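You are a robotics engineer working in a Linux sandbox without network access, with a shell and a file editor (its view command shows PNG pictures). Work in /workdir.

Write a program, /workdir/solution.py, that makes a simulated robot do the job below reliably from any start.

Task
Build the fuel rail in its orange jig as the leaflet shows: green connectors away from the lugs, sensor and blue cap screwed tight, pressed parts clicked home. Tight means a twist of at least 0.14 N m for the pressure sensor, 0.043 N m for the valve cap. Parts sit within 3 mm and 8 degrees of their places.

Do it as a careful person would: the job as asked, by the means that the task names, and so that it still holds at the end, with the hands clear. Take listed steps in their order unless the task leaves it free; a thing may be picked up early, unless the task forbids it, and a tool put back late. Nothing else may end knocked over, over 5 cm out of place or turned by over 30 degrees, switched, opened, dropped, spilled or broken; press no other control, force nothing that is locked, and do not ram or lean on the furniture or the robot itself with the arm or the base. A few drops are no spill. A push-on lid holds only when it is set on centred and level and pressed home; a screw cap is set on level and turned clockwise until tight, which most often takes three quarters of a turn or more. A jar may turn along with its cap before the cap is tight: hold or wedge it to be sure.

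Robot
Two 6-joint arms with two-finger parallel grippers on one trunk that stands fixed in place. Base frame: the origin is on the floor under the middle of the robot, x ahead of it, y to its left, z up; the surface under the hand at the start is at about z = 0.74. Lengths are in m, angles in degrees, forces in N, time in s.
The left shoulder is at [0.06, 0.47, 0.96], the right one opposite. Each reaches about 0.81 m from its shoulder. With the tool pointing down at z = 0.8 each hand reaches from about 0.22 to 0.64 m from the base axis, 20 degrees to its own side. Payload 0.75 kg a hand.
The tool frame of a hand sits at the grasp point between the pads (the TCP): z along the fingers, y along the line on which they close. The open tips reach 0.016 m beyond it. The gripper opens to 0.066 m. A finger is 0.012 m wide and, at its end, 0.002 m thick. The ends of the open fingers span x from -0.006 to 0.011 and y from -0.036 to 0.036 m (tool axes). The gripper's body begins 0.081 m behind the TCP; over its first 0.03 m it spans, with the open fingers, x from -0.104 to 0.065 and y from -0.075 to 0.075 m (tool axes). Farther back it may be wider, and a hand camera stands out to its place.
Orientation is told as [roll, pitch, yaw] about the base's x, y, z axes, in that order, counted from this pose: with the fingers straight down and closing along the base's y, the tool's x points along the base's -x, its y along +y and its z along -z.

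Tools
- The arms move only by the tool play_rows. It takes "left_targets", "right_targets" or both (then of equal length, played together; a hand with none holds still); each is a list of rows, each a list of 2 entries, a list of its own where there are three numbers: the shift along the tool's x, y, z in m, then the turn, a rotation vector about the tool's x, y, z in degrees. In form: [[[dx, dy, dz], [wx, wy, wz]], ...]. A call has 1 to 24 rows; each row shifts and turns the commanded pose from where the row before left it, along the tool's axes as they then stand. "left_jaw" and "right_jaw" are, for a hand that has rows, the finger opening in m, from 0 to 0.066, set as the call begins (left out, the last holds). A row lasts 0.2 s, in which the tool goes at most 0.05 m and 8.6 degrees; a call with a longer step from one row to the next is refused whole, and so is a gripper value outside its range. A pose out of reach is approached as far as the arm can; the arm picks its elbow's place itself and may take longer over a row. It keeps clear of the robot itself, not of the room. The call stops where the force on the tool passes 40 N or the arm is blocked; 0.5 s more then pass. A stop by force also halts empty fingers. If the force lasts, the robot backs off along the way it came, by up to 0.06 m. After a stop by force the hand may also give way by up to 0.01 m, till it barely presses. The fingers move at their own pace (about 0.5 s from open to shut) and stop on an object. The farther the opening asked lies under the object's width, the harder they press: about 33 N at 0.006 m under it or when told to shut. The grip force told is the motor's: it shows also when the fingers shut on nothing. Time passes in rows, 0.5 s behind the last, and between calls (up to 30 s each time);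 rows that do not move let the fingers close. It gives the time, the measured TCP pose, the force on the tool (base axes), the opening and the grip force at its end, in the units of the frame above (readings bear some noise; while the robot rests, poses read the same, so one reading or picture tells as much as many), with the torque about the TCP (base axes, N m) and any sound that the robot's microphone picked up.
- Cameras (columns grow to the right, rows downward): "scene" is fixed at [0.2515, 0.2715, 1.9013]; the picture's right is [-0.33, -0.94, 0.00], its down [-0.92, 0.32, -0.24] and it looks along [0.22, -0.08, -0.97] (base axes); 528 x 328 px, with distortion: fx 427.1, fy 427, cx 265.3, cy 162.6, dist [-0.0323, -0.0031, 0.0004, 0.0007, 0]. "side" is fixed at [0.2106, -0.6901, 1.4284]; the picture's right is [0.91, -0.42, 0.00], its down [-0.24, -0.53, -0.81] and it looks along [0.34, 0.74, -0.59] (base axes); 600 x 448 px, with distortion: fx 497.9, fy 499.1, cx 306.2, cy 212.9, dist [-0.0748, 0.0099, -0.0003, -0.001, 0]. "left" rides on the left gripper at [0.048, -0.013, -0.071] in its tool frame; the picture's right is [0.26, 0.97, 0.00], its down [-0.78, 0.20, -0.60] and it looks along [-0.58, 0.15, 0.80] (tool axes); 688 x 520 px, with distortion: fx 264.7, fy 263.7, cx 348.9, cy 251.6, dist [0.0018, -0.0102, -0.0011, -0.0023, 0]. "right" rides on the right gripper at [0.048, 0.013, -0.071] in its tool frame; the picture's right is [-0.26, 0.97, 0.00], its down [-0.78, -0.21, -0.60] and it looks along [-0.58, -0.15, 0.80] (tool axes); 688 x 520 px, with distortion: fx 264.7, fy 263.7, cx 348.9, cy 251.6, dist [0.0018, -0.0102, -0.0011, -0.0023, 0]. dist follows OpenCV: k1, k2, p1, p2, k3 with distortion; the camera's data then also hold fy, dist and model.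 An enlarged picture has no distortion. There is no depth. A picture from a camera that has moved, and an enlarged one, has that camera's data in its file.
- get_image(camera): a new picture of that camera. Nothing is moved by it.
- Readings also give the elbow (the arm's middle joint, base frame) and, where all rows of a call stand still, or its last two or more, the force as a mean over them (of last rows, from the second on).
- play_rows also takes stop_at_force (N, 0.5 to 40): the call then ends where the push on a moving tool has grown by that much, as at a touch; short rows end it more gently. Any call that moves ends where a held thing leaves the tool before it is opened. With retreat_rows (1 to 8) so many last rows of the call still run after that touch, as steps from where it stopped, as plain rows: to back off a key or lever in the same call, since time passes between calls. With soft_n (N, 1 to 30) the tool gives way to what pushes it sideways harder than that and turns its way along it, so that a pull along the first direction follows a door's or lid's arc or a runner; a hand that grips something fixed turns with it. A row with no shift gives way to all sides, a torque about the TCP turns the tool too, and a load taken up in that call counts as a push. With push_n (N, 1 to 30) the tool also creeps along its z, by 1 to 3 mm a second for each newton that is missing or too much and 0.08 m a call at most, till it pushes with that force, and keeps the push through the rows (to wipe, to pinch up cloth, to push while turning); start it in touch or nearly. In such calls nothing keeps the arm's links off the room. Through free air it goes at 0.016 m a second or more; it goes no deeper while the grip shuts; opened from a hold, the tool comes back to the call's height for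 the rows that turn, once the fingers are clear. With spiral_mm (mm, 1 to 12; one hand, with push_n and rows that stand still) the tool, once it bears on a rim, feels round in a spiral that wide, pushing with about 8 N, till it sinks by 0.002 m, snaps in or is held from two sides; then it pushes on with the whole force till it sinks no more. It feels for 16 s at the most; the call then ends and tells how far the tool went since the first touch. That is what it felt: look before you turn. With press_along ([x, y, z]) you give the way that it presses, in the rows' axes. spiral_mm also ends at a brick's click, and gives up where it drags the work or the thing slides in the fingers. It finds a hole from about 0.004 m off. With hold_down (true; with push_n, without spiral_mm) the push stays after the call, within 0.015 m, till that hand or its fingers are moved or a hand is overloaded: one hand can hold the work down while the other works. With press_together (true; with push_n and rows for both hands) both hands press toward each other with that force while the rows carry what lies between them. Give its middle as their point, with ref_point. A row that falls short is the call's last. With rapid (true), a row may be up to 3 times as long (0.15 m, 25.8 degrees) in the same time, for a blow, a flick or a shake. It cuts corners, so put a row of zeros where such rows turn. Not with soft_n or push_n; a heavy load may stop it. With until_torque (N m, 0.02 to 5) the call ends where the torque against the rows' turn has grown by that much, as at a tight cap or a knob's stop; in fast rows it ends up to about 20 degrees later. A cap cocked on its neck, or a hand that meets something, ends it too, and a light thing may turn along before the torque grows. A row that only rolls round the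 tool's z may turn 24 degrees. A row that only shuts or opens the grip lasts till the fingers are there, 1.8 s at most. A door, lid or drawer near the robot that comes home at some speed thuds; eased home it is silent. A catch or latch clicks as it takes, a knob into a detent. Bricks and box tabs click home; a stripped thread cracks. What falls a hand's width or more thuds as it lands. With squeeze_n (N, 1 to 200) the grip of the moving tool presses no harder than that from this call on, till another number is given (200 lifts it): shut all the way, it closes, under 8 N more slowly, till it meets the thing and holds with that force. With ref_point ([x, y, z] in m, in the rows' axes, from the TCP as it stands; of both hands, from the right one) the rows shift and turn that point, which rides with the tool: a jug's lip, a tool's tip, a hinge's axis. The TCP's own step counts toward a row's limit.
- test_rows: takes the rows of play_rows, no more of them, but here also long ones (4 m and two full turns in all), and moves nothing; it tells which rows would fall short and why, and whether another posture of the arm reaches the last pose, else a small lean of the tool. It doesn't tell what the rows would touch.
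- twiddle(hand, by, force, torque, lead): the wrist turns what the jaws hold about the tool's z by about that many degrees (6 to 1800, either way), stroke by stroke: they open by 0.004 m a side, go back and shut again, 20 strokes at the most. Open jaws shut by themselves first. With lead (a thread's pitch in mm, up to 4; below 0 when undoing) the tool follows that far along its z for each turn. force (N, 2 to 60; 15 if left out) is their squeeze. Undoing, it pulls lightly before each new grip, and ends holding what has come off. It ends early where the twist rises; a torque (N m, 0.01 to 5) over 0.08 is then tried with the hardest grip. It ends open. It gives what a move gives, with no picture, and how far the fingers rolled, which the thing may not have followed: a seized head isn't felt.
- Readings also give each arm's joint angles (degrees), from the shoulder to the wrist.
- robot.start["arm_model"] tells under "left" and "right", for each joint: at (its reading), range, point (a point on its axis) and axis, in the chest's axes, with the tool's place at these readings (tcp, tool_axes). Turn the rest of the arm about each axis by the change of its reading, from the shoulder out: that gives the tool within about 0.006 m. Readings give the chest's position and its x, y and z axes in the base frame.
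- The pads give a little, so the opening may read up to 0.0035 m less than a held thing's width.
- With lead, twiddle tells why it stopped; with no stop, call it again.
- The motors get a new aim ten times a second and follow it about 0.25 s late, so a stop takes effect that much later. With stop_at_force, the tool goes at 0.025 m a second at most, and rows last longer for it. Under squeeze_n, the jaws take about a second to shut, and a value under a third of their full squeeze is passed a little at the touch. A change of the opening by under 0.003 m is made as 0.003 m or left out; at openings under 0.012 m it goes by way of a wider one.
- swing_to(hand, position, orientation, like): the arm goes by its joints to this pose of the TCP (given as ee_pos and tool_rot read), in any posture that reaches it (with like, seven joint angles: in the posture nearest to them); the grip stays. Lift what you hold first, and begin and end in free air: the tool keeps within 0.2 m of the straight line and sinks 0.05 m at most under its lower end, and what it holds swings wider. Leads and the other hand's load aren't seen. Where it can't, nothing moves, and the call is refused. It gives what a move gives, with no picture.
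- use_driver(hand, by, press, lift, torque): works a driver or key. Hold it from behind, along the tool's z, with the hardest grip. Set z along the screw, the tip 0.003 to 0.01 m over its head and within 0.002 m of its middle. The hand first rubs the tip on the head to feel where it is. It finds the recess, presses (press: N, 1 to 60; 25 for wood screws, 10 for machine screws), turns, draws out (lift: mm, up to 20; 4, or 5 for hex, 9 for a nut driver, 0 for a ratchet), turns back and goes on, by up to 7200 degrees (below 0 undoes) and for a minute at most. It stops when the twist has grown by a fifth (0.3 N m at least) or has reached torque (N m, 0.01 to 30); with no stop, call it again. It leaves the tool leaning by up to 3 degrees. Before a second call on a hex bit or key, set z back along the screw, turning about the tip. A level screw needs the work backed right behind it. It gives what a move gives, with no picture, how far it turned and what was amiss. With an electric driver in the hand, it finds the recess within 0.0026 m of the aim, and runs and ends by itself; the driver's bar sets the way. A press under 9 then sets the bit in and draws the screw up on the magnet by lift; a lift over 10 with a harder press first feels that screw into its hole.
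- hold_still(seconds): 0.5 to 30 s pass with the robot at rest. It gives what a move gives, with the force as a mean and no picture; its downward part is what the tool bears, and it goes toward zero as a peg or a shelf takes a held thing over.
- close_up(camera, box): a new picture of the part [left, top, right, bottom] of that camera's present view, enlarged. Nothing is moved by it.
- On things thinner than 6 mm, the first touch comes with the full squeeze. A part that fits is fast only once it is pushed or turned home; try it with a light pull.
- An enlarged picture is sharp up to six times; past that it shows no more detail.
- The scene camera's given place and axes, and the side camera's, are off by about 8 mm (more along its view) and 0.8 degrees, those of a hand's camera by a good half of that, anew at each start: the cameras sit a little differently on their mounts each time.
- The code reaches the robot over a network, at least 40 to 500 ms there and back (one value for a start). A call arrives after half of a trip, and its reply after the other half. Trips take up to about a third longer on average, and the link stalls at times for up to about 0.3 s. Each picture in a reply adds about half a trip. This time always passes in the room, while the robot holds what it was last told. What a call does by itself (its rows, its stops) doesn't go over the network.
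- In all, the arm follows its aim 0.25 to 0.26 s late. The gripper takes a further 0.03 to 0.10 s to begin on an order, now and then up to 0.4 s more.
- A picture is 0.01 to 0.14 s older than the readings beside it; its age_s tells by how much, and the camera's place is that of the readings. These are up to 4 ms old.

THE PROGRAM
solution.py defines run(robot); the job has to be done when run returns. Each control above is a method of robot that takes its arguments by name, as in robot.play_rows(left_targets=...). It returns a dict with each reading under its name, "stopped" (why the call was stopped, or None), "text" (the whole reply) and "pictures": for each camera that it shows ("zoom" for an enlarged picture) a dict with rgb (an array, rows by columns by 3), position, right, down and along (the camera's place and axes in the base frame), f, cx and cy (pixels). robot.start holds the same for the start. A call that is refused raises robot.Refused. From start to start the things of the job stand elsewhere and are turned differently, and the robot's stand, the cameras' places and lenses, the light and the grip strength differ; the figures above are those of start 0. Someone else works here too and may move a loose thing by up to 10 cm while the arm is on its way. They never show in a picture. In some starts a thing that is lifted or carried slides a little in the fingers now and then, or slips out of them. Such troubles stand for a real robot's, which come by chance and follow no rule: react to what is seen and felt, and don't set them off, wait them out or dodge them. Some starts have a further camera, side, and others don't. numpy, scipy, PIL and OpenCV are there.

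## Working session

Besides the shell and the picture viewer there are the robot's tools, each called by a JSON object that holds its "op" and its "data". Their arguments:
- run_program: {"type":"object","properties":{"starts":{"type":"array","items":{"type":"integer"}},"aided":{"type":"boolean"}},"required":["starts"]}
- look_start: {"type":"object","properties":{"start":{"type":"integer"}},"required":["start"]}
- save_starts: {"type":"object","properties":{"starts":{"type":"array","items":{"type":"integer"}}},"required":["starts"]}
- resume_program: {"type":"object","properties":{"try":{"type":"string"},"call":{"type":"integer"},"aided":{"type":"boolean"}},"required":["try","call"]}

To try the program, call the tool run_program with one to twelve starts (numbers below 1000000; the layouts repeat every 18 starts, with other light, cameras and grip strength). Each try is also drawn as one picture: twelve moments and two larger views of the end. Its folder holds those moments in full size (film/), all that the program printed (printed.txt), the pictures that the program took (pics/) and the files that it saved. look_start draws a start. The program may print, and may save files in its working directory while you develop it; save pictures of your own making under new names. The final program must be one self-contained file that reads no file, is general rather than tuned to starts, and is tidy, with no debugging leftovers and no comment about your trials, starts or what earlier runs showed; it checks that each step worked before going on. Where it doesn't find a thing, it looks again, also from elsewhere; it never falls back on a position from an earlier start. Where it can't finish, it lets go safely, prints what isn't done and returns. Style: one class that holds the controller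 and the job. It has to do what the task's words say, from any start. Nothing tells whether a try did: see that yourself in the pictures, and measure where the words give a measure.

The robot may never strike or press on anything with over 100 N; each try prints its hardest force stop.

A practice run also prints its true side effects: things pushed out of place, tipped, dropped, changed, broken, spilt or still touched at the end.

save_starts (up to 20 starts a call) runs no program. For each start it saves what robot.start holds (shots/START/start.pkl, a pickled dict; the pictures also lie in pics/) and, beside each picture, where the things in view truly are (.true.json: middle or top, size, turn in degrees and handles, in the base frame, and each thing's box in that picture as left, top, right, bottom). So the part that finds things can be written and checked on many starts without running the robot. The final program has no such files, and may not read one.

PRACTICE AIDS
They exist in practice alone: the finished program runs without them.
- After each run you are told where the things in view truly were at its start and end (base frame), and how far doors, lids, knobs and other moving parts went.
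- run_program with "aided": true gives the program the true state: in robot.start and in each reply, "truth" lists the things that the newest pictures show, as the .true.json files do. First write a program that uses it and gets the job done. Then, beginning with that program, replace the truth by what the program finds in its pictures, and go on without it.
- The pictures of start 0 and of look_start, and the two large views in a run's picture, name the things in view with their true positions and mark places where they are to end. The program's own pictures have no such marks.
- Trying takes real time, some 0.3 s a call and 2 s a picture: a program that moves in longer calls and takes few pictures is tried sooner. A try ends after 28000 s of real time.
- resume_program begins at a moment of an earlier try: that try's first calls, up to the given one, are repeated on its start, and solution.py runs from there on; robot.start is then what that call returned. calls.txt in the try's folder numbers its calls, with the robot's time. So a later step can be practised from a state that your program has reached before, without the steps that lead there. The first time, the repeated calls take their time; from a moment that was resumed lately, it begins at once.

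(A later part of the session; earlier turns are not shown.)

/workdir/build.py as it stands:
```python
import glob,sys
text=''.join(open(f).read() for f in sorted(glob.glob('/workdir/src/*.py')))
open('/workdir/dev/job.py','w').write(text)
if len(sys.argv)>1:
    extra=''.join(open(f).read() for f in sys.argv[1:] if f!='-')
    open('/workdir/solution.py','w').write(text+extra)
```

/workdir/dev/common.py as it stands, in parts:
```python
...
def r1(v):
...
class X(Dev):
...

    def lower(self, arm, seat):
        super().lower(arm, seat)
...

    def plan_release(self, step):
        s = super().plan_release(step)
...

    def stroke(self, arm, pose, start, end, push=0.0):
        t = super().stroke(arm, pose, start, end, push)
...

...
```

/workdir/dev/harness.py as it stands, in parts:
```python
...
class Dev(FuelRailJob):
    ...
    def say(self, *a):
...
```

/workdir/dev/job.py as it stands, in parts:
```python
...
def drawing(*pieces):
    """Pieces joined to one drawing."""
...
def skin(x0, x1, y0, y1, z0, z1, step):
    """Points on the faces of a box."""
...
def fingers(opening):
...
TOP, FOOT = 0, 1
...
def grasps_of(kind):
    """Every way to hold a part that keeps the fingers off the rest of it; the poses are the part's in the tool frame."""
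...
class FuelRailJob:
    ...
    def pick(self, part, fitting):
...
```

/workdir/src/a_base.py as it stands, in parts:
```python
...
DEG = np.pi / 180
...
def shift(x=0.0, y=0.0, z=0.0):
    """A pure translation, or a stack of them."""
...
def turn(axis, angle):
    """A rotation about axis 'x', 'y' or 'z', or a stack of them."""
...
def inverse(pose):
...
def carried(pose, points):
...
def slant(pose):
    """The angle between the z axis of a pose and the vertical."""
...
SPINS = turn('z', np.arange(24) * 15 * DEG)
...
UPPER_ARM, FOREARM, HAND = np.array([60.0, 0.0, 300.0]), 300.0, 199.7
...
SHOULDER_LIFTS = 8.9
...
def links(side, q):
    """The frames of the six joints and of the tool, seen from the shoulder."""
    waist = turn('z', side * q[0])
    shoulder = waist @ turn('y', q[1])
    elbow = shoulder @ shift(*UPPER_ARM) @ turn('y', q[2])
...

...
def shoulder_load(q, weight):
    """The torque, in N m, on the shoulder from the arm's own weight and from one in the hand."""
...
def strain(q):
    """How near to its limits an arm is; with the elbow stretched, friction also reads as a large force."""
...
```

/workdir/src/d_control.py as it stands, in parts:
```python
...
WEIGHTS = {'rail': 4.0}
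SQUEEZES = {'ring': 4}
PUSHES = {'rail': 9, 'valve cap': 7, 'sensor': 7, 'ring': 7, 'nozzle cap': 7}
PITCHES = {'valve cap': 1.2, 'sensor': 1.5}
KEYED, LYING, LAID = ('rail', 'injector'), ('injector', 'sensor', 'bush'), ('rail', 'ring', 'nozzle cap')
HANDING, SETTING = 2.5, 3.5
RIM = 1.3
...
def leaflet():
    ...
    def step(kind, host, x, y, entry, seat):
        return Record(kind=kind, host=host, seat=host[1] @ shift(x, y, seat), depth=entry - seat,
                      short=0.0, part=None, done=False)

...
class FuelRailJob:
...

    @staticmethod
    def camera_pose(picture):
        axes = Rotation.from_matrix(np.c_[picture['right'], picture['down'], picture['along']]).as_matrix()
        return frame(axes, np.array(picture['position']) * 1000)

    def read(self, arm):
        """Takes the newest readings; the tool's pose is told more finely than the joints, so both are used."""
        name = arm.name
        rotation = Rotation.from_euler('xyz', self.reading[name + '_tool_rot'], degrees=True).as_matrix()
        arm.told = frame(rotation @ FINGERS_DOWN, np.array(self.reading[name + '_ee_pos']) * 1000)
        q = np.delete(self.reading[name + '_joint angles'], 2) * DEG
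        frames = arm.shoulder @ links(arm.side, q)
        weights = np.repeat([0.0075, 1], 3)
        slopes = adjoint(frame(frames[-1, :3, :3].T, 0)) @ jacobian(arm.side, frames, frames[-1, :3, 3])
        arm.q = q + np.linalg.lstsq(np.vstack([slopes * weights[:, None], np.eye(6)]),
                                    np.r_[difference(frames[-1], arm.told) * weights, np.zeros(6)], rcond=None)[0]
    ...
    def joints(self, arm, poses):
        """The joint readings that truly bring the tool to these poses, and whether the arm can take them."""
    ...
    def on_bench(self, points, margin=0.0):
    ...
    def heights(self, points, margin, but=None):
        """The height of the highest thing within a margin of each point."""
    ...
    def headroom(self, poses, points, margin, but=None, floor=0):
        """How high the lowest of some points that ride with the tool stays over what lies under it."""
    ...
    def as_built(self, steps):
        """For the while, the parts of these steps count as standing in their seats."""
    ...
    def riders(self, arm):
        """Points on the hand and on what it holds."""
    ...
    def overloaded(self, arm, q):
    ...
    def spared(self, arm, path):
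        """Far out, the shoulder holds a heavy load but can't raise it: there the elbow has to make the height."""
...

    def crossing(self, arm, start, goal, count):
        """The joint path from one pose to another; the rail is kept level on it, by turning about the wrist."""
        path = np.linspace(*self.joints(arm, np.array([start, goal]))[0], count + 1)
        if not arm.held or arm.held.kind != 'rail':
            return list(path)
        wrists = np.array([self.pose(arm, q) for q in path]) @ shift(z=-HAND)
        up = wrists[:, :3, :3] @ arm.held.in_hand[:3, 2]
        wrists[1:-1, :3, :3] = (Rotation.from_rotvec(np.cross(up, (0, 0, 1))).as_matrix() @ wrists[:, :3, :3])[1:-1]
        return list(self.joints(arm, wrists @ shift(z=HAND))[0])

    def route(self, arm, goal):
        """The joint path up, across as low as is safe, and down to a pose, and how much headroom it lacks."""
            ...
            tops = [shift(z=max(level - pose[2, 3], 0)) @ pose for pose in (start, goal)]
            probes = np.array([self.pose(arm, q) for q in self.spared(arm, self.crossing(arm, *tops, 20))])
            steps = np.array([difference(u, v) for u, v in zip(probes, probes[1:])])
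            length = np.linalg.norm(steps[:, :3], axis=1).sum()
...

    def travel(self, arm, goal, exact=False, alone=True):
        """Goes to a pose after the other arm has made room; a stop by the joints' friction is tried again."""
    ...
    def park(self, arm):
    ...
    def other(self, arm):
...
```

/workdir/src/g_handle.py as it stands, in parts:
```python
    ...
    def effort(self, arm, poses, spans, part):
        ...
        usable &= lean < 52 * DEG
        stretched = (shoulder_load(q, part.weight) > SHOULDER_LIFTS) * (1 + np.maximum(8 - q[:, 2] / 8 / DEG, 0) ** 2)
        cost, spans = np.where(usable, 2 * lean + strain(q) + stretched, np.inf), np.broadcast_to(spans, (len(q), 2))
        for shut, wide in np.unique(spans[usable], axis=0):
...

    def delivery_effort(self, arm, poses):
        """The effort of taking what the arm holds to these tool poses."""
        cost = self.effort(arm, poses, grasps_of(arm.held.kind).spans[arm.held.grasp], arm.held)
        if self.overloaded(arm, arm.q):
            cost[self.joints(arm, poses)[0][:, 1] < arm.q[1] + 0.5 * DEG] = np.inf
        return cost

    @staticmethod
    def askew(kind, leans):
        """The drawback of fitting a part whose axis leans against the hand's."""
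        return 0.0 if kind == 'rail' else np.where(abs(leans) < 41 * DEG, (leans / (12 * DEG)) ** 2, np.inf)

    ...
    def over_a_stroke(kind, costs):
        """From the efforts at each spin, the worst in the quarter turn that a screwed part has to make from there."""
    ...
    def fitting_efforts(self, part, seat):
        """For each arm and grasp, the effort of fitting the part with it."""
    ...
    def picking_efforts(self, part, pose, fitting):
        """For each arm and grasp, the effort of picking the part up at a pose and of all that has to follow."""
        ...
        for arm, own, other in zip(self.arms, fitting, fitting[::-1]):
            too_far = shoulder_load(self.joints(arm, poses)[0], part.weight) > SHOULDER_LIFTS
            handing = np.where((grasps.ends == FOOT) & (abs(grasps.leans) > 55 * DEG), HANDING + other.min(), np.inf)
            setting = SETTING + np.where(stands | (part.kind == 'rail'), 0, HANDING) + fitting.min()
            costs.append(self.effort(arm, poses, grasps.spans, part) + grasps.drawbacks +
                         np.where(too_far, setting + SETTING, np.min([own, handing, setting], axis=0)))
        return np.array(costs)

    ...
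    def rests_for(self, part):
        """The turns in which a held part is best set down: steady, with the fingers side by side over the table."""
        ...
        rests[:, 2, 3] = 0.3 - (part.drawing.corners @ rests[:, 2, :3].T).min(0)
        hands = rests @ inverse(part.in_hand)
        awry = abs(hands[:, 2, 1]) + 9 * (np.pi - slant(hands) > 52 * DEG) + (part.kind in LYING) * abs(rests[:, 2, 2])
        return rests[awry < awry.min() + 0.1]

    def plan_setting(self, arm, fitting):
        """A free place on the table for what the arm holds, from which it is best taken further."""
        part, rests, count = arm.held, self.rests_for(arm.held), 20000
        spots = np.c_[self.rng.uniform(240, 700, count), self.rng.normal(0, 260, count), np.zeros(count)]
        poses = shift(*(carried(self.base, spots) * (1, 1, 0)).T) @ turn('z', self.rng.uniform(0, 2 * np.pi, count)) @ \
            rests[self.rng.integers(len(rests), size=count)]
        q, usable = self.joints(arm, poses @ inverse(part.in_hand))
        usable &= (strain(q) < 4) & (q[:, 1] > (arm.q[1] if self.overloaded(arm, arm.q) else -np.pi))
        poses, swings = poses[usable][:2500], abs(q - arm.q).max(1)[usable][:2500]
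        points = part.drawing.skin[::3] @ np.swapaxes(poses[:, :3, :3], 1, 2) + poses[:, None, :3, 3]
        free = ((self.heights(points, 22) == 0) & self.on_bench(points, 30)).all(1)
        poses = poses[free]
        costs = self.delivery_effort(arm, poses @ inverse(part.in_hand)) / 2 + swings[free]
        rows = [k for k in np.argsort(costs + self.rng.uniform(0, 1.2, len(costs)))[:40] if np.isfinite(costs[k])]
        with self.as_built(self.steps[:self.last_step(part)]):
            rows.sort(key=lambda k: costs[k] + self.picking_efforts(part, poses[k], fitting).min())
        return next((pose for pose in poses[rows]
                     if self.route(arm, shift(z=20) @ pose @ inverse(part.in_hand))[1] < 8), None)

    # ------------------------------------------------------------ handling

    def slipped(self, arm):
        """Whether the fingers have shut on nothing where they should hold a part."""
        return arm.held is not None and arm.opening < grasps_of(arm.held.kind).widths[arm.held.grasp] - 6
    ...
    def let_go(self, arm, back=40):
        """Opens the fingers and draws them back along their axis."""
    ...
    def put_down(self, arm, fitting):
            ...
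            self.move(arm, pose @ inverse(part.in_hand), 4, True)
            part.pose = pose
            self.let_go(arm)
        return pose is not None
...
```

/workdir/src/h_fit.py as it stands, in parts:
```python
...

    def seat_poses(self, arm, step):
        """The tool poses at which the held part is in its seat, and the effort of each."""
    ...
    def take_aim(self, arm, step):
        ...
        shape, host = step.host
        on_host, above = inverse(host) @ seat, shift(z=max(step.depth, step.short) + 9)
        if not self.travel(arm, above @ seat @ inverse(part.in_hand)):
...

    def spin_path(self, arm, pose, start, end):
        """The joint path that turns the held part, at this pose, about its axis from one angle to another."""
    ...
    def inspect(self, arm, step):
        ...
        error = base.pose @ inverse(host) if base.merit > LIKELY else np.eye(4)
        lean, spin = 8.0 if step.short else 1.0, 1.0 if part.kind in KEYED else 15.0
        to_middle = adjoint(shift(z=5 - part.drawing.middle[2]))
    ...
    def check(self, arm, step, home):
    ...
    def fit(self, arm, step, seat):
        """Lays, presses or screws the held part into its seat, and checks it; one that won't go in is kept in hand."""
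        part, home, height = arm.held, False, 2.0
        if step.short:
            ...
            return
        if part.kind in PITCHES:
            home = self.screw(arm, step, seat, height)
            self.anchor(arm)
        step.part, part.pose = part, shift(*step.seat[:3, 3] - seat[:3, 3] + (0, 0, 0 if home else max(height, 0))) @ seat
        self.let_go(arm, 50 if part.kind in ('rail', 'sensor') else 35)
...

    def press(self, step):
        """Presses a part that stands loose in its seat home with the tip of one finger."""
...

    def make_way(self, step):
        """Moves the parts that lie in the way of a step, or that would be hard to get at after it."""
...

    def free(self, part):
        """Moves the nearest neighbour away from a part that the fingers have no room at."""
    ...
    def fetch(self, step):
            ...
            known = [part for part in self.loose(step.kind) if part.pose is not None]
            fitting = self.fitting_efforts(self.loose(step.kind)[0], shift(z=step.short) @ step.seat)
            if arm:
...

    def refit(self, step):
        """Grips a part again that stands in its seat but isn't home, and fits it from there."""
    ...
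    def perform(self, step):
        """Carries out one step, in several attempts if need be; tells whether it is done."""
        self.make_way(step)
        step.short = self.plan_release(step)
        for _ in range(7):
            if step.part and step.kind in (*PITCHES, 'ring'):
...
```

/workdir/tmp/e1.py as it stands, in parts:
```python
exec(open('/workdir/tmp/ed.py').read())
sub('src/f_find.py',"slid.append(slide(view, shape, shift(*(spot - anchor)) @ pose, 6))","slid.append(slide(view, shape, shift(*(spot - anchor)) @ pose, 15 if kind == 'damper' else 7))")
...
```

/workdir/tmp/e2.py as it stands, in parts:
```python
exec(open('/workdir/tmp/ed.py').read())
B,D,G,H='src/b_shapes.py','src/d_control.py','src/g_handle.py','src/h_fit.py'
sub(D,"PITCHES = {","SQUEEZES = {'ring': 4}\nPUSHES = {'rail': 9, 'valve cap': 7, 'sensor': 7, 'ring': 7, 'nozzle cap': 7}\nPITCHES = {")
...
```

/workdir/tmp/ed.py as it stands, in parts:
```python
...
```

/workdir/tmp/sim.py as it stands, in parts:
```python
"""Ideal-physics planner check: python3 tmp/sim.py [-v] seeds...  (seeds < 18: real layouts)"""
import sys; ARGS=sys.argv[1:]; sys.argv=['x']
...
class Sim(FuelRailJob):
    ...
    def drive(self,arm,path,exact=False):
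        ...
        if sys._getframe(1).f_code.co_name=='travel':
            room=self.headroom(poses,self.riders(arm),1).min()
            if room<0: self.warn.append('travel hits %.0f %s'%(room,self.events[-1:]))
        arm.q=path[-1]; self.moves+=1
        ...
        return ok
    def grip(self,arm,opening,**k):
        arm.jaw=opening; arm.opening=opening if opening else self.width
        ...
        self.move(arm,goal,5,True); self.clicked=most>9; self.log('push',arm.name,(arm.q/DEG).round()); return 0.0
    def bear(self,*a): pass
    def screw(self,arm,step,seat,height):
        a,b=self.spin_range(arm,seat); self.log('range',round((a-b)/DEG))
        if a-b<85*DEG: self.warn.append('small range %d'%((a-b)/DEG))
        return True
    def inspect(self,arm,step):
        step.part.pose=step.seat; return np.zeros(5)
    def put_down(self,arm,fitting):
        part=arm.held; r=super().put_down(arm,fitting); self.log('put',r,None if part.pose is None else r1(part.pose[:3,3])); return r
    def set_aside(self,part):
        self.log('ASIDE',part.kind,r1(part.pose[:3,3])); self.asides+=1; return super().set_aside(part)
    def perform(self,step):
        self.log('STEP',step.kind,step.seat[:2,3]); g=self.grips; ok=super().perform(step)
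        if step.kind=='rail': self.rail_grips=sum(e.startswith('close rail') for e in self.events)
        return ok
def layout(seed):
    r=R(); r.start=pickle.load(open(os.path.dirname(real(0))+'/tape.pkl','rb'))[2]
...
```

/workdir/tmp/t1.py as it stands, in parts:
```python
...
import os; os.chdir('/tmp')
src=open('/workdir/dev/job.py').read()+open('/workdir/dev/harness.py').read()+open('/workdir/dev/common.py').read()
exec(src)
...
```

View /workdir/tmp/m.png

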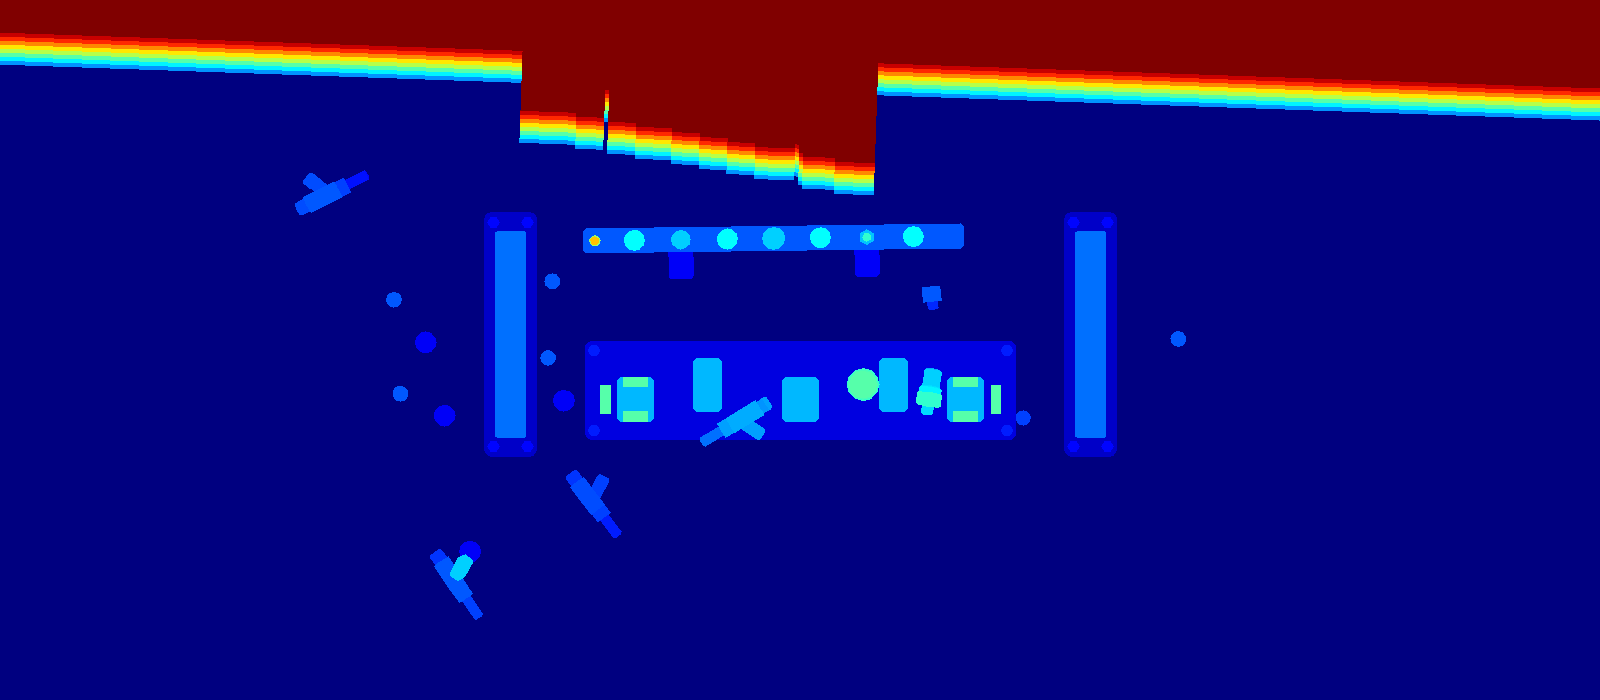

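```bash
cd /workdir; cp -r src src_bak1; cat > tmp/e3.py <<'E'
exec(open('/workdir/tmp/ed.py').read())
# vectorised links
sub('src/a_base.py','''    """The frames of the six joints and of the tool, seen from the shoulder."""
''','''    """The frames of the six joints and of the tool, seen from the shoulder."""
    q = np.moveaxis(q, -1, 0)
''')
D='src/d_control.py'
sub(D,"SQUEEZES = {'ring': 4}","SQUEEZES = {'ring': 10}")
sub(D,"""                      short=0.0, part=None, done=False)""","""                      cant=None, part=None, done=False)""")
between(D,"    def crossing(self","    def route(self",'''    def crossing(self, arm, start, goal, count):
        """The joint path from one pose to another; the rail's length is kept level on it, by turning about the wrist."""
        path = np.linspace(*self.joints(arm, np.array([start, goal]))[0], count + 1)
        if not arm.held or arm.held.kind != 'rail':
            return list(path)
        wrists = self.pose(arm, path) @ shift(z=-HAND)
        along = wrists[1:-1, :3, :3] @ arm.held.in_hand[:3, 0]
        wrists[1:-1, :3, :3] = Rotation.from_rotvec(np.cross(along, along * (1, 1, 0))).as_matrix() @ wrists[1:-1, :3, :3]
        return list(self.joints(arm, wrists @ shift(z=HAND))[0])

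''')
sub(D,"""            probes = np.array([self.pose(arm, q) for q in self.spared(arm, self.crossing(arm, *tops, 20))])
""","""            probes = self.pose(arm, np.array(self.spared(arm, self.crossing(arm, *tops, 20))))
""")
between(D,"    def travel(self","    def grip(self",'''    def tucked(self, arm, shoulder):
        """A free pose with the shoulder at this angle and under little load, in which the rail's length lies level."""
        low, high = np.array([[-20, 0, 40, -70, 20, -160], [80, 0, 115, 70, 118, 160]]) * DEG
        q = self.rng.uniform(low, high, (60000, 6)) + (0, shoulder, 0, 0, 0, 0)
        poses, loads = self.pose(arm, q), shoulder_load(q, arm.held.weight)
        rails = poses @ arm.held.in_hand
        usable = (abs(rails[:, 2, 0]) < 0.12) & (slant(rails) < 58 * DEG) & (loads < SHOULDER_LIFTS)
        for end in (-190, 190):
            usable &= self.on_bench((rails @ shift(x=end))[:, :3, 3])
        costs = 3 * np.maximum(loads - SHOULDER_LIFTS + 0.7, 0) + slant(rails) + abs(q - arm.q).max(1) + strain(q) / 2
        room = self.headroom(poses[usable], self.riders(arm)[::2], 20)
        costs = np.where(room > 12, costs[usable] + abs(room - 35) / 60, np.inf)
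        return next((poses[usable][k] for k in np.argsort(costs)[:12]
                     if costs[k] < np.inf and self.route(arm, poses[usable][k])[1] < 8), None)

    def travel(self, arm, goal, exact=False, alone=True):
        """Goes to a pose after the other arm has made room; a stop by the joints' friction is tried again."""
        if alone:
            self.park(self.other(arm))
        for _ in range(4):
            if self.overloaded(arm, arm.q) and self.joints(arm, goal)[0][1] < arm.q[1] - 0.5 * DEG:
                for shoulder in (arm.q[1], 28 * DEG):
                    pose = self.tucked(arm, shoulder)
                    if pose is None or not self.drive(arm, self.route(arm, pose)[0]):
                        break
            arrived = self.drive(arm, self.route(arm, goal)[0], exact)
            if arrived or self.slipped(arm):
                return not self.slipped(arm)
        return False

''')
G='src/g_handle.py'
sub(G,"""        stretched = (shoulder_load(q, part.weight) > SHOULDER_LIFTS) * (1 + np.maximum(8 - q[:, 2] / 8 / DEG, 0) ** 2)
""","""        stretched = (shoulder_load(q, part.weight) > SHOULDER_LIFTS) * (1 + np.maximum(q[:, 1] / DEG - 48, 0) ** 2 / 25)
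""")
between(G,"    def delivery_effort(","    @staticmethod\n    def over_a",'''    def delivery_effort(self, arm, poses):
        """The effort of taking what the arm holds to these tool poses."""
        return self.effort(arm, poses, grasps_of(arm.held.kind).spans[arm.held.grasp], arm.held)

    @staticmethod
    def askew(kind, leans):
        """The drawback of fitting a part whose axis leans against the hand's; leaning one way, it hides its seat."""
        awry = leans / DEG - 3
        return 0.0 if kind == 'rail' else np.where(abs(awry - 5) < 35, (awry / np.where(awry > 0, 12, 9)) ** 2, np.inf)

''')
sub(G,"""            too_far = shoulder_load(self.joints(arm, poses)[0], part.weight) > SHOULDER_LIFTS
""","")
sub(G,"""            costs.append(self.effort(arm, poses, grasps.spans, part) + grasps.drawbacks +
                         np.where(too_far, setting + SETTING, np.min([own, handing, setting], axis=0)))
""","""            onward = np.min([own, handing, setting], axis=0)
            costs.append(self.effort(arm, poses, grasps.spans, part) + grasps.drawbacks + onward)
""")
between(G,"        hands = rests @ inverse(part.in_hand)","    # ------------------------------------------------------------ handling",'''        hands = rests @ inverse(part.in_hand)
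        tips = (fingers(grasps_of(part.kind).openings[part.grasp]) @ hands[:, 2, :3].T + hands[:, 2, 3]).min(0)
        drops = np.maximum(1.5 - tips, 0)
        awry = abs(hands[:, 2, 1]) + drops / 8 + 9 * (np.pi - slant(hands) > 52 * DEG) + \\
            (part.kind in LYING) * abs(rests[:, 2, 2])
        return (shift(z=drops) @ rests)[awry < awry.min() + 0.1]

    def plan_setting(self, arm, fitting):
        """A free place on the table for what the arm holds, from which it is best taken further."""
        part, rests, count = arm.held, self.rests_for(arm.held), 40000
        spots = np.c_[self.rng.uniform(240, 700, count), self.rng.normal(0, 260, count), np.zeros(count)]
        poses = shift(*(carried(self.base, spots) * (1, 1, 0)).T) @ turn('z', self.rng.uniform(0, 2 * np.pi, count)) @ \\
            rests[self.rng.integers(len(rests), size=count)]
        q, free = self.joints(arm, poses @ inverse(part.in_hand))
        free &= strain(q) < 4
        with self.as_built(self.steps[:self.last_step(part)]):
            for point in part.drawing.skin[::3]:
                spots = poses[free, :3, :3] @ point + poses[free, :3, 3]
                free[free] = (self.heights(spots, 12 if part.kind == 'rail' else 22) == 0) & self.on_bench(spots, 15)
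            poses, swings = poses[free][:2000], abs(q - arm.q).max(1)[free][:2000]
            costs = self.delivery_effort(arm, poses @ inverse(part.in_hand)) / 2 + swings
            rows = [k for k in np.argsort(costs + self.rng.uniform(0, 1.2, len(costs)))[:40] if np.isfinite(costs[k])]
            rows.sort(key=lambda k: costs[k] + self.picking_efforts(part, poses[k], fitting).min())
        return next((pose for pose in poses[rows] if self.overloaded(arm, arm.q) or
                     self.route(arm, shift(z=20) @ pose @ inverse(part.in_hand))[1] < 8), None)

''')
sub(G,"""            part.pose = pose
            self.let_go(arm)""","""            part.pose = shift(z=0.3 - carried(pose, part.drawing.corners)[:, 2].min()) @ pose
            self.let_go(arm)""")
H='src/h_fit.py'
between(H,"    def seat_poses(","    @staticmethod\n    def host_doubt",'''    @staticmethod
    def target(step):
        """The pose that the hand has to bring a step's part to."""
        return step.seat if step.cant is None else step.seat @ step.cant

    def seat_poses(self, arm, step):
        """The tool poses at which the held part is in its seat, and the effort of each."""
        part, grasps = arm.held, grasps_of(arm.held.kind)
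        poses = self.target(step) @ (SPINS[:1] if part.kind in KEYED else SPINS) @ inverse(part.in_hand)
        lean = np.arctan2(-part.in_hand[0, 2], -part.in_hand[2, 2])
        drawback = grasps.drawbacks[part.grasp] + self.askew(part.kind, lean)
        costs = self.over_a_stroke(part.kind, self.delivery_effort(arm, poses))
        return poses, costs + (drawback if grasps.ends[part.grasp] == TOP else np.inf)

''')
sub(H,"shift(z=max(step.depth, step.short) + 9)","shift(z=step.depth + 9)")
between(H,"    def lower(self","    def spin_path(","")
sub(H,"lean, spin = 8.0 if step.short else 1.0,","lean, spin = 1.0 if step.cant is None else 8.0,")
between(H,"        part, home, height = arm.held, False, 2.0","        if part.kind in PITCHES:\n            home",'''        part, depth = arm.held, step.depth - (self.target(step) - step.seat)[2, 3]
        most = PUSHES.get(part.kind, 30) if step.cant is None else 5
        height = self.push(arm, seat @ inverse(part.in_hand), part.in_hand[:3, 3], depth, most)
        home = self.clicked
        if self.slipped(arm):
            return
        if not home and height > depth - RIM:
            self.move(arm, shift(z=10) @ self.pose(arm), 5)
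            return
''')
between(H,"        step.part, part.pose = part, shift(","    def press(self",'''        spun = turn('z', np.arctan2(seat[1, 0], seat[0, 0]))
        step.part, part.pose = part, shift(z=0 if home else max(height, 0)) @ step.seat @ spun
        self.let_go(arm, 50 if part.kind in ('rail', 'sensor') else 35)
        self.check(arm, step, home)

''')
between(H,"    def make_way(self","    def free(self",'''    def make_way(self):
        """Moves the parts that lie in the way of the work, or that would be hard to get at by the time they're needed."""
        for part in self.loose():
            if part.pose is None or part.kind == 'rail' or (abs(part.pose[:2, 3]) > (330, 170)).any():
                continue
            points = carried(part.pose, part.drawing.skin)
            cover, effort = self.heights(points, 5, part), self.room_at(part)
            with self.as_built([step for step in self.steps[:self.last_step(part)] if not step.done]):
                hindered = (self.heights(points, 5, part) > cover).any() or self.room_at(part) > effort + SETTING
            if hindered:
                self.set_aside(part)

''')
sub(H,"self.fitting_efforts(self.loose(step.kind)[0], shift(z=step.short) @ step.seat)","self.fitting_efforts(self.loose(step.kind)[0], self.target(step))")
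between(H,"    def plan_release(","    def refit(",'''    def plan_cant(self, step):
        """Where no hand can bring a bush in upright, it is stood aslant in the mouth of its hole; gives that slant."""
        part = self.loose(step.kind)[0]
        best, least = None, self.fitting_efforts(part, step.seat).min()
        for tilt, heading in product((8, 14, 20, 26) if step.kind == 'bush' else (), range(0, 360, 15)):
            cant, drawback = shift(z=7.8) @ turn('z', heading * DEG) @ turn('y', tilt * DEG) @ shift(z=-4), 4 + tilt / 5
            if least > drawback:
                cost = drawback + self.fitting_efforts(part, step.seat @ cant).min()
                best, least = (cant, cost) if cost < least else (best, least)
        return best

''')
sub(H,"""        self.make_way(step)
        step.short = self.plan_release(step)
""","""        self.make_way()
        step.cant = self.plan_cant(step)
""")
C='dev/common.py'
between(C,"    def lower(self","    def stroke(",'''    def plan_cant(self, step):
        s = super().plan_cant(step)
        if s is not None:
            self.say('  cant', r1(s[:3, 2]), r1(slant(s) / DEG))
        return s

    def tucked(self, arm, shoulder):
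        p = super().tucked(arm, shoulder)
        q = None if p is None else self.joints(arm, p)[0]
        self.say('  tuck from', (arm.q / DEG).round(1), 'load %.2f' % shoulder_load(arm.q, 4.0), 'to', None if p is None else ((q / DEG).round(), 'load %.2f roll %.0f' % (shoulder_load(q, 4.0), slant(p @ arm.held.in_hand) / DEG), r1(p[:3, 3])))
        return p

''')
S='tmp/sim.py'
sub(S,"    def bear(self,*a): pass\n","""    def bear(self,*a): pass
    def tucked(self,arm,shoulder):
        p=super().tucked(arm,shoulder); q=None if p is None else self.joints(arm,p)[0]
        self.log('tuck from',(arm.q/DEG).round(),'to',None if p is None else ((q/DEG).round(),'load %.2f roll %.0f'%(shoulder_load(q,4.0),slant(p@arm.held.in_hand)/DEG),r1(p[:3,3])))
        if p is None: self.warn.append('no tuck')
        return p
    def plan_cant(self,step):
        s=super().plan_cant(step)
        if s is not None: self.log('cant',r1(s[:3,2]),r1(slant(s)/DEG))
        return s
    def travel(self,arm,goal,exact=False,alone=True):
        ok=super().travel(arm,goal,exact,alone)
        e=np.linalg.norm((self.pose(arm)-goal)[:3,3])
        if e>4: self.warn.append('travel short %s %.0f'%(sys._getframe(1).f_code.co_name,e))
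        return ok
""")
E
python3 tmp/e3.py; python3 build.py; python3 - <<'E'
import sys; sys.argv=['x']
exec(open('/workdir/tmp/t1.py').read())
g=grasps_of('bush'); k=np.flatnonzero(abs(g.leans-20*DEG)<0.01)[0]; p=g.poses[k]; print(np.arctan2(-p[0,2],-p[2,2])/DEG)
E
(python3 tmp/sim.py -v 0 > tmp/s1.txt &  python3 tmp/sim.py -v 10 > tmp/s9.txt; wait); head -40 tmp/s1.txt; tail -2 tmp/s1.txt;  head -40 tmp/s9.txt; tail -2 tmp/s9.txt
```

```text
20.0
    STEP rail [0. 0.]
    ASIDE injector [ 72.3 -41.2  16.5]
    close injector left [ 72.3 -41.2  16.5] w 16.7 end 1 lean 120
    put True [  98.3 -148.8    8.6]
    close rail left [ 21.8 132.7  -0.2] w 22 end 0 lean 45
    tuck from [ 39.  60.  51. -34.  29.  42.] to (array([ 57.,  60.,  72., -68., 111., 122.]), 'load 8.78 roll 45', array([-123.1,  -76.4,  109.8]))
    tuck from [ 57.  60.  72. -68. 111. 122.] to (array([ 49.,  28.,  99., -42.,  71., 115.]), 'load 7.30 roll 8', array([-157.8,  -87.5,  122.1]))
    push left [ 49.  39.  96. -78.  23.  97.]
    STEP inlet cap [179.   0.]
    close inlet cap right [158.6 -57.    0.1] w 14.9 end 0 lean 10
    push right [40. 52. 52.  1. 68. 11.]
    STEP damper [93.  0.]
    close damper left [-40.   72.   -0.5] w 32 end 0 lean 20
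    push left [47. 56. 47. -2. 56. -1.]
    STEP valve cap [-93.   0.]
    close valve cap right [253.2 -75.   -0.1] w 14.3 end 0 lean 0
    put True [  91.2 -184.6   -0.1]
    close valve cap left [  91.2 -184.6   -0.1] w 14.3 end 0 lean 0
    push left [32. 44. 70. -2. 66. 44.]
    range 180
    STEP sensor [0. 0.]
    close sensor right [443.7 138.8  14.7] w 27.7 end 1 lean -90
    close sensor left [ 187.4 -134.6  122.6] w 16.6 end 0 lean 10
    push left [43. 49. 57. -9. 67. 42.]
    range 135
    STEP bush [-93.  26.]
    close bush right [357.5  26.9   9.4] w 9.8 end 1 lean 90
    close bush left [  14.8 -131.   123.8] w 17.8 end 0 lean 0
    push left [31. 50. 61. -2. 69. 28.]
    STEP bush [93. 26.]
    cant [-0.3  0.1  0.9] 20.0
    close bush right [394.6  96.2   9. ] w 9.8 end 1 lean 100
    close bush left [  70.4 -215.6   89.4] w 17.8 end 0 lean 20
    push left [45. 62. 39. -2. 59. 59.]
    push left [ 42.  54.  58.  21.  48. 119.]
    STEP injector [-139.5    0. ]
    close injector right [  98.3 -148.8    8.6] w 16.7 end 1 lean 110
    close injector left [  20.5 -119.5  101.4] w 15.6 end 0 lean 0
    push left [28. 37. 76. -2. 67. 40.]
    STEP injector [-46.5   0. ]
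Not done: ring, nozzle cap, nozzle cap, nozzle cap, nozzle cap.
0 FAIL at ring [139.5   0. ] 59s grips 32 rail 1 asides 1 ["travel hits -15 ['close bush left [  70.4 -215.6   89.4] w 17.8 end 0 lean 20']"] 
    STEP rail [0. 0.]
    ASIDE injector [-31.6  -2.7  17. ]
    close injector right [-31.6  -2.7  17. ] w 16.7 end 1 lean -100
    put True [-209.9 -199.3    8.6]
    ASIDE sensor [126.1 -14.6  23.6]
    close sensor right [126.1 -14.6  23.6] w 11.1 end 1 lean 100
    put True [-114.6 -206.1   14.2]
    ASIDE damper [62.5 14.9  7.4]
    close damper right [62.5 14.9  7.4] w 32 end 0 lean 0
    put True [ -28.5 -102.5    0.3]
    close rail right [-26.7 161.1   0.1] w 22 end 0 lean 40
    tuck from [ 25.  56.  57.   8.  29. -12.] to (array([ 63.,  56.,  80., -61., 107., 128.]), 'load 8.36 roll 44', array([   2.6, -125.2,   94.9]))
    tuck from [ 63.  56.  80. -61. 107. 128.] to (array([ 30.,  28.,  99., -38.,  76., 125.]), 'load 7.13 roll 4', array([183.9, -59.6, 121.8]))
    put True [399.  -42.4   0.3]
    close rail right [399.  -42.4   0.3] w 22 end 0 lean 10
    push right [ 29.  39.  81.   6.  52. -35.]
    STEP inlet cap [179.   0.]
    close inlet cap right [377.9  60.6   0. ] w 14.9 end 0 lean 0
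    push right [11. 31. 91. -0. 59. 26.]
    STEP damper [93.  0.]
    close damper right [ -28.5 -102.5    0.3] w 32 end 0 lean 0
    push right [22. 36. 84. -0. 61. -9.]
    STEP valve cap [-93.   0.]
    close valve cap right [222.6 -18.5  -0.1] w 14.3 end 0 lean 10
    push right [ 36.  51.  56.   8.  69. -57.]
    range 165
    STEP sensor [0. 0.]
    close sensor left [-114.6 -206.1   14.2] w 27.7 end 1 lean -90
    close sensor right [-219.  -129.9   64.5] w 16.6 end 0 lean 0
    push right [ 31.  42.  69.  -0.  70. -44.]
    range 180
    STEP bush [-93.  26.]
    close bush right [132.8  90.5   9. ] w 9.8 end 1 lean 90
    put True [-168.8 -208.3    9.2]
    close bush left [-168.8 -208.3    9.2] w 9.8 end 1 lean 90
    close bush right [-138.1 -180.   108.5] w 17.8 end 0 lean 10
    push right [39. 56. 50. -7. 67. 41.]
    STEP bush [93. 26.]
    close bush right [-24.   91.    8.9] w 17.8 end 0 lean 100
    put True [-241.5 -171.5    8.9]
The fuel rail is built.
10 OK 91s grips 40 rail 2 asides 3 ["hand hits travel -2 ['close sensor left [-114.6 -206.1   14.2] w 27.7 end 1 lean -90']", "travel hits -2 ['close sensor left [-114.6 -206.1   14.2] w 27.7 end 1 lean -90']", "hand hits move -2 ['close sensor left [-114.6 -206.1   14.2] w 27.7 end 1 lean -90']", "travel hits -19 ['close bush right [-245.8 -159.8   80.4] w 17.8 end 0 lean 0']"] 
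```

```bash
cd /workdir; tail -22 tmp/s1.txt; sed -n 40,70p tmp/s9.txt
```

```text
    close ring left [-280.4  -98.3   -0. ] w 21 end 0 lean 0
    push left [36. 46. 56. -2. 78. 48.]
    STEP ring [46.5  0. ]
    close ring left [-532.6  -86.4    0.1] w 21 end 0 lean 10
    push left [44. 54. 41. -1. 74. -4.]
    STEP ring [139.5   0. ]
    close ring left [-400.6 -201.3   -0.3] w 21 end 0 lean 0
    put True [-361.3 -131.8   -0.2]
    close ring left [-361.3 -131.8   -0.2] w 21 end 0 lean 0
    put True [-336.7 -115.7   -0.2]
    close ring left [-336.7 -115.7   -0.2] w 21 end 0 lean 0
    put True [-377.1  -93.2   -0.2]
    close ring left [-377.1  -93.2   -0.2] w 21 end 0 lean 0
    put True [-366.8  -94.7   -0.2]
    close ring left [-366.8  -94.7   -0.2] w 21 end 0 lean 0
    put True [-355.5 -125.5   -0.2]
    close ring left [-355.5 -125.5   -0.2] w 21 end 0 lean 0
    put True [-382.2 -118.2   -0.2]
    close ring left [-382.2 -118.2   -0.2] w 21 end 0 lean 0
    put True [-393.1 -127.1   -0.2]
Not done: ring, nozzle cap, nozzle cap, nozzle cap, nozzle cap.
0 FAIL at ring [139.5   0. ] 59s grips 32 rail 1 asides 1 ["travel hits -15 ['close bush left [  70.4 -215.6   89.4] w 17.8 end 0 lean 20']"] 
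    put True [-241.5 -171.5    8.9]
    close bush left [-241.5 -171.5    8.9] w 9.8 end 1 lean -90
    close bush right [-245.8 -159.8   80.4] w 17.8 end 0 lean 0
    push right [20. 42. 76. -0. 62. 20.]
    STEP injector [-139.5    0. ]
    close injector left [-209.9 -199.3    8.6] w 16.7 end 1 lean -100
    close injector right [-115.9  -67.3  124.6] w 15.6 end 0 lean 10
    push right [42. 54. 44.  0. 73. -3.]
    STEP injector [-46.5   0. ]
    close injector left [-230.1  -74.     8.3] w 16.7 end 1 lean -100
    close injector right [-254.8  -44.5  102. ] w 15.6 end 0 lean 0
    push right [35. 47. 57. -0. 77. 49.]
    STEP injector [46.5  0. ]
    close injector left [-365.4 -153.     8.2] w 16.7 end 1 lean -100
    close injector right [-105.5  -92.7  105.8] w 15.6 end 0 lean 0
    push right [ 27.  37.  76.  -1.  68. -48.]
    STEP injector [139.5   0. ]
    close injector left [-503.1  189.6   10.7] w 16.7 end 1 lean 110
    close injector right [-104.3 -157.1  110.3] w 15.6 end 0 lean 0
    push right [ 17.  30.  87.  -1.  63. -59.]
    STEP ring [-139.5    0. ]
    close ring left [-330.4 -152.3   -0.1] w 21 end 0 lean 0
    put True [-281.9 -224.    -0.2]
    close ring right [-281.9 -224.    -0.2] w 21 end 0 lean 10
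    push right [42. 53. 43.  0. 75. -3.]
    STEP ring [-46.5   0. ]
    close ring left [-355.9  -16.2    0.1] w 21 end 0 lean 0
    put True [-219.8 -186.7   -0.2]
    close ring right [-219.8 -186.7   -0.2] w 21 end 0 lean 0
    push right [35. 46. 56. -0. 79. 35.]
    STEP ring [46.5  0. ]
```

```bash
cd /workdir; cat > tmp/e3.py <<'E'
exec(open('/workdir/tmp/ed.py').read())
G='src/g_handle.py'
sub(G,"""            rows = [k for k in np.argsort(costs + self.rng.uniform(0, 1.2, len(costs)))[:40] if np.isfinite(costs[k])]
""","""            rows = []
            for taker in self.arms:
                beyond = np.maximum(np.linalg.norm(poses[:, :2, 3] - self.shoulder(taker)[:2], axis=1) - 500, 0)
                order = np.argsort(costs + beyond / 30 + self.rng.uniform(0, 1.2, len(costs)))
                rows += [k for k in order[:20] if np.isfinite(costs[k])]
""")
S='tmp/sim.py'
sub(S,"""            room=self.headroom(poses,self.riders(arm),1).min()
            if room<0: self.warn.append('travel hits %.0f %s'%(room,self.events[-1:]))""","""            rooms=self.headroom(poses,self.riders(arm),1); room=rooms.min(); k=rooms.argmin()
            if room<0:
                pts=carried(poses[k],self.riders(arm)); j=(pts[:,2]-self.heights(pts,1)).argmin()
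                self.warn.append('travel hits %.0f %s row %d/%d at %s rider %s'%(room,self.events[-1:],k,len(poses),r1(pts[j]),r1(self.riders(arm)[j])))""")
E
python3 tmp/e3.py; python3 build.py; (python3 tmp/sim.py 0 1 2 3 > tmp/s1.txt &  python3 tmp/sim.py 10 9 8 13 > tmp/s9.txt; wait); cat tmp/s1.txt tmp/s9.txt
```

```text
0 FAIL at ring [139.5   0. ] 68s grips 32 rail 1 asides 1 ['travel short hand_over 21', "travel hits -15 ['close bush left [  42.9 -153.7  120.6] w 17.8 end 0 lean 20'] row 11/12 at [91.5 17.5 57.3] rider [15.8  2.3 19.9]", "hand hits travel -17 ['put True [  34.2 -239.1    8.6]']", "travel hits -17 ['put True [  34.2 -239.1    8.6]'] row 30/31 at [  50.1 -368.2  183.3] rider [-104.  -26. -135.]"] 
1 OK 83s grips 34 rail 1 asides 0 ["travel hits -19 ['close bush right [ -15.  -125.8  130.6] w 17.8 end 0 lean 0'] row 12/13 at [93.  17.1 53. ] rider [12.4  0.  19.8]"] 
2 OK 91s grips 39 rail 1 asides 2 ["travel hits -19 ['close bush right [ -71.6 -111.5  128.4] w 17.8 end 0 lean 0'] row 12/13 at [93.  17.1 53. ] rider [12.4  0.  19.8]"] 
3 OK 82s grips 36 rail 1 asides 1 ['no tuck', 'travel short take_aim 155', 'short push 147', "travel hits -19 ['close bush right [-64.8 -93.2 148. ] w 17.8 end 0 lean 0'] row 14/15 at [93.  17.1 53. ] rider [12.4  0.  19.8]"] 
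10 OK 106s grips 40 rail 2 asides 3 ["hand hits move -1 ['close sensor right [-139.3 -141.    82.4] w 16.6 end 0 lean 0']", "travel hits -6 ['close bush right [-175.6 -123.3  118.5] w 17.8 end 0 lean 0'] row 13/14 at [94.2 17.2 66.4] rider [12.3 -1.2  6.4]"] 
9 FAIL at bush [93. 26.] 27s grips 12 rail 1 asides 2 [] 
8 OK 58s grips 34 rail 1 asides 2 ['travel short hand_over 9', "travel hits -6 ['close bush right [ 99.  -67.9 132.8] w 17.8 end 0 lean 10'] row 13/14 at [94.2 17.2 66.4] rider [12.  -1.2  8.7]", 'travel short hand_over 27'] 
13 OK 101s grips 37 rail 2 asides 0 ['travel short hand_over 57'] 
```

```bash
cd /workdir; (python3 tmp/sim.py -v 0 > tmp/s1.txt &  python3 tmp/sim.py -v 3 > tmp/s9.txt; wait); tail -12 tmp/s1.txt; head -12 tmp/s9.txt; cat > tmp/d8.py <<'E'
import sys; sys.argv=['x']
exec(open('/workdir/tmp/sim.py').read())
for S in (0,9):
    job=layout(S)
    print([r1(job.shoulder(a)) for a in job.arms])
    for p in job.parts: p.pose=None
    ring=[p for p in job.parts if p.kind=='ring'][0]; bush=[p for p in job.parts if p.kind=='bush'][0]
    with job.as_built(job.steps[:14]):
        print('ring',job.fitting_efforts(ring,job.steps[14].seat).min(1))
    with job.as_built(job.steps[:6]):
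        st=job.steps[6]
        for tilt in (8,14,20,26,32):
            c=[job.fitting_efforts(bush,st.seat@shift(z=7.8)@turn('z',h*DEG)@turn('y',tilt*DEG)@shift(z=-4)).min() for h in range(0,360,15)]
            print(tilt,np.round(c,1))
E
python3 tmp/d8.py
```

```text
    close ring left [-438.9 -167.1   -0.2] w 21 end 0 lean 0
    put True [-382.9 -155.    -0.2]
    close ring left [-382.9 -155.    -0.2] w 21 end 0 lean 0
    put True [-350.4 -134.5   -0.2]
    close ring left [-350.4 -134.5   -0.2] w 21 end 0 lean 0
    put True [-366.  -111.4   -0.2]
    close ring left [-366.  -111.4   -0.2] w 21 end 0 lean 0
    put True [-309.  -114.3   -0.2]
    close ring left [-309.  -114.3   -0.2] w 21 end 0 lean 0
    put True [-305.7 -132.2   -0.2]
Not done: ring, nozzle cap, nozzle cap, nozzle cap, nozzle cap.
0 FAIL at ring [139.5   0. ] 70s grips 32 rail 1 asides 1 ['travel short hand_over 21', "travel hits -15 ['close bush left [  42.9 -153.7  120.6] w 17.8 end 0 lean 20'] row 11/12 at [91.5 17.5 57.3] rider [15.8  2.3 19.9]", "hand hits travel -17 ['put True [  34.2 -239.1    8.6]']", "travel hits -17 ['put True [  34.2 -239.1    8.6]'] row 30/31 at [  50.1 -368.2  183.3] rider [-104.  -26. -135.]"] 
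    STEP rail [0. 0.]
    ASIDE injector [-72.6  16.9  16.8]
    close injector right [-72.6  16.9  16.8] w 15.6 end 0 lean -90
    put True [-225.1 -144.7    8.6]
    close rail right [-52.2 131.1   0.2] w 22 end 0 lean 30
    tuck from [ 33.  54.  56.   8.  41. -11.] to None
    push right [ 36.  54.  57.   9.  41. -12.]
    STEP inlet cap [179.   0.]
    close inlet cap right [336.3 146.    0.1] w 14.9 end 0 lean 0
    push right [ 19.  26. 100.   2.  56. -25.]
    STEP damper [93.  0.]
    close damper right [242.  -96.8  -0.3] w 32 end 0 lean 0
[array([-371.9, -444. ,  219.3]), array([ 568.1, -452.7,  219.5])]
ring [6.96 2.71]
8 [inf inf inf inf inf inf inf inf inf inf inf inf inf inf inf inf inf inf inf inf inf inf inf inf]
14 [inf inf inf inf inf inf inf inf inf inf inf inf inf inf inf inf inf inf inf inf inf inf inf inf]
20 [inf inf inf inf inf inf inf inf inf inf inf 6.5 7.6 inf inf inf inf inf inf inf inf inf inf inf]
26 [ 6.5  7.7  inf  inf  inf  inf  inf  inf  inf 10.   9.1  5.6  5.9  inf  inf  inf  inf  inf  inf  inf  inf  inf  inf  7.6]
32 [ 6.4  6.7  9.9 15.5 16.9  inf  inf  inf  inf 11.3  7.6  7.   7.5  inf  inf  inf  inf  inf  inf  inf  inf  inf  inf  inf]
[array([-372.2, -440.2,  219.9]), array([ 570.6, -450.1,  219.6])]
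ring [6.76 2.71]
8 [inf inf inf inf inf inf inf inf inf inf inf inf inf inf inf inf inf inf inf inf inf inf inf inf]
14 [inf inf inf inf inf inf inf inf inf inf inf inf inf inf inf inf inf inf inf inf inf inf inf inf]
20 [inf inf inf inf inf inf inf inf inf inf 9.6 6.2 5.  inf inf inf inf inf inf inf inf inf inf inf]
26 [6.5 7.6 inf inf inf inf inf inf inf 9.7 8.9 5.4 5.7 inf inf inf inf inf inf inf inf inf inf 7.6]
32 [ 6.4  6.7  9.8 15.5 16.9  inf  inf  inf  inf 10.9  7.3  6.8  7.5  inf  inf  inf  inf  inf  inf  inf  inf  inf  inf  inf]
```

```bash
cd /workdir; cat > tmp/d8.py <<'E'
import sys; sys.argv=['x']
exec(open('/workdir/tmp/sim.py').read())
job=layout(0)
for s in job.steps[:14]:
    p=job.loose(s.kind)[0]; s.part=p; p.pose=s.seat; s.done=True
st=job.steps[14]; part=job.loose('ring')[0]; print(r1(part.pose[:3,3]))
fitting=job.fitting_efforts(part,st.seat); print(fitting.min(1))
arm=job.pick(part,fitting); print(arm.name, job.seat_poses(arm,st)[1].min())
old=job.picking_efforts
def pe(part,pose,f):
    r=old(part,pose,f); print(r1(pose[:3,3]),r.min(1)); return r
job.picking_efforts=pe
print(job.plan_setting(arm,fitting))
E
python3 tmp/d8.py; python3 tmp/sim.py -v 9 | tail -5
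```

```text
[-532.6  -86.4    0.1]
[6.96 2.71]
left inf
[-509.6 -166.8   -0.2] [6.21  inf]
[-518.7 -163.9   -0.2] [6.21  inf]
[-481.4  -72.7   -0.2] [6.21  inf]
[-403.1  -87.1   -0.2] [6.21  inf]
[-513.3  -69.7   -0.2] [6.21  inf]
[-347.7 -152.7   -0.2] [6.22  inf]
[-393.  -151.3   -0.2] [6.22  inf]
[-407.2 -186.7   -0.2] [6.32  inf]
[-418.   -78.6   -0.2] [6.21  inf]
[-292.1 -104.9   -0.2] [6.21  inf]
[-517.3 -112.7   -0.2] [6.21  inf]
[-269.1  -91.6   -0.2] [6.21  inf]
[-469.8 -198.    -0.2] [6.3 inf]
[-234.8 -143.8   -0.2] [6.21  inf]
[-445.6   46.5   -0.2] [6.21  inf]
[-314.8 -103.2   -0.2] [6.21  inf]
[-467.3 -157.5   -0.2] [6.21  inf]
[-399.2   45.1   -0.2] [6.21  inf]
[-298.6 -138.7   -0.2] [6.21  inf]
[-391.7 -160.7   -0.2] [6.24  inf]
[ 141.9 -217.6   -0.2] [6.22 5.45]
[ 111.6 -251.    -0.2] [6.21 5.45]
[ 139.7 -245.2   -0.2] [6.21 5.49]
[ 148.5 -242.9   -0.2] [6.21 5.5 ]
[ 148.1 -266.    -0.2] [6.21 5.51]
[ 123.5 -247.1   -0.2] [6.21 5.47]
[ 131.3 -263.1   -0.2] [6.21 5.49]
[ 138.3 -260.    -0.2] [6.21 5.49]
[ 129.  -198.9   -0.2] [6.21 5.44]
[ 115.9 -233.2   -0.2] [6.21 5.43]
[ 152.7 -212.3   -0.2] [6.51 5.47]
[ 143.2 -205.5   -0.2] [6.31 5.44]
[ 143.2 -199.3   -0.2] [6.38 5.45]
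[ 115.  -262.8   -0.2] [6.21 5.47]
[ 149.5 -251.1   -0.2] [6.21 5.51]
[ 126.9 -228.1   -0.2] [6.21 5.45]
[ 146.1 -191.2   -0.2] [6.56 5.44]
[ 147.7 -213.9   -0.2] [6.32 5.46]
[ 133.3 -221.1   -0.2] [6.21 5.44]
[ 115.8 -226.    -0.2] [6.21 5.44]
[[   0.99   -0.13    0.   -517.3 ]
 [   0.13    0.99    0.   -112.67]
 [   0.      0.      1.     -0.2 ]
 [   0.      0.      0.      1.  ]]
    push left [31. 50. 62. -2. 67. 29.]
    STEP bush [93. 26.]
    cant [-0.3  0.   0.9] 20.0
Not done: bush, injector, injector, injector, injector, ring, ring, ring, ring, nozzle cap, nozzle cap, nozzle cap, nozzle cap.
9 FAIL at bush [93. 26.] 36s grips 12 rail 1 asides 2 [] 
```

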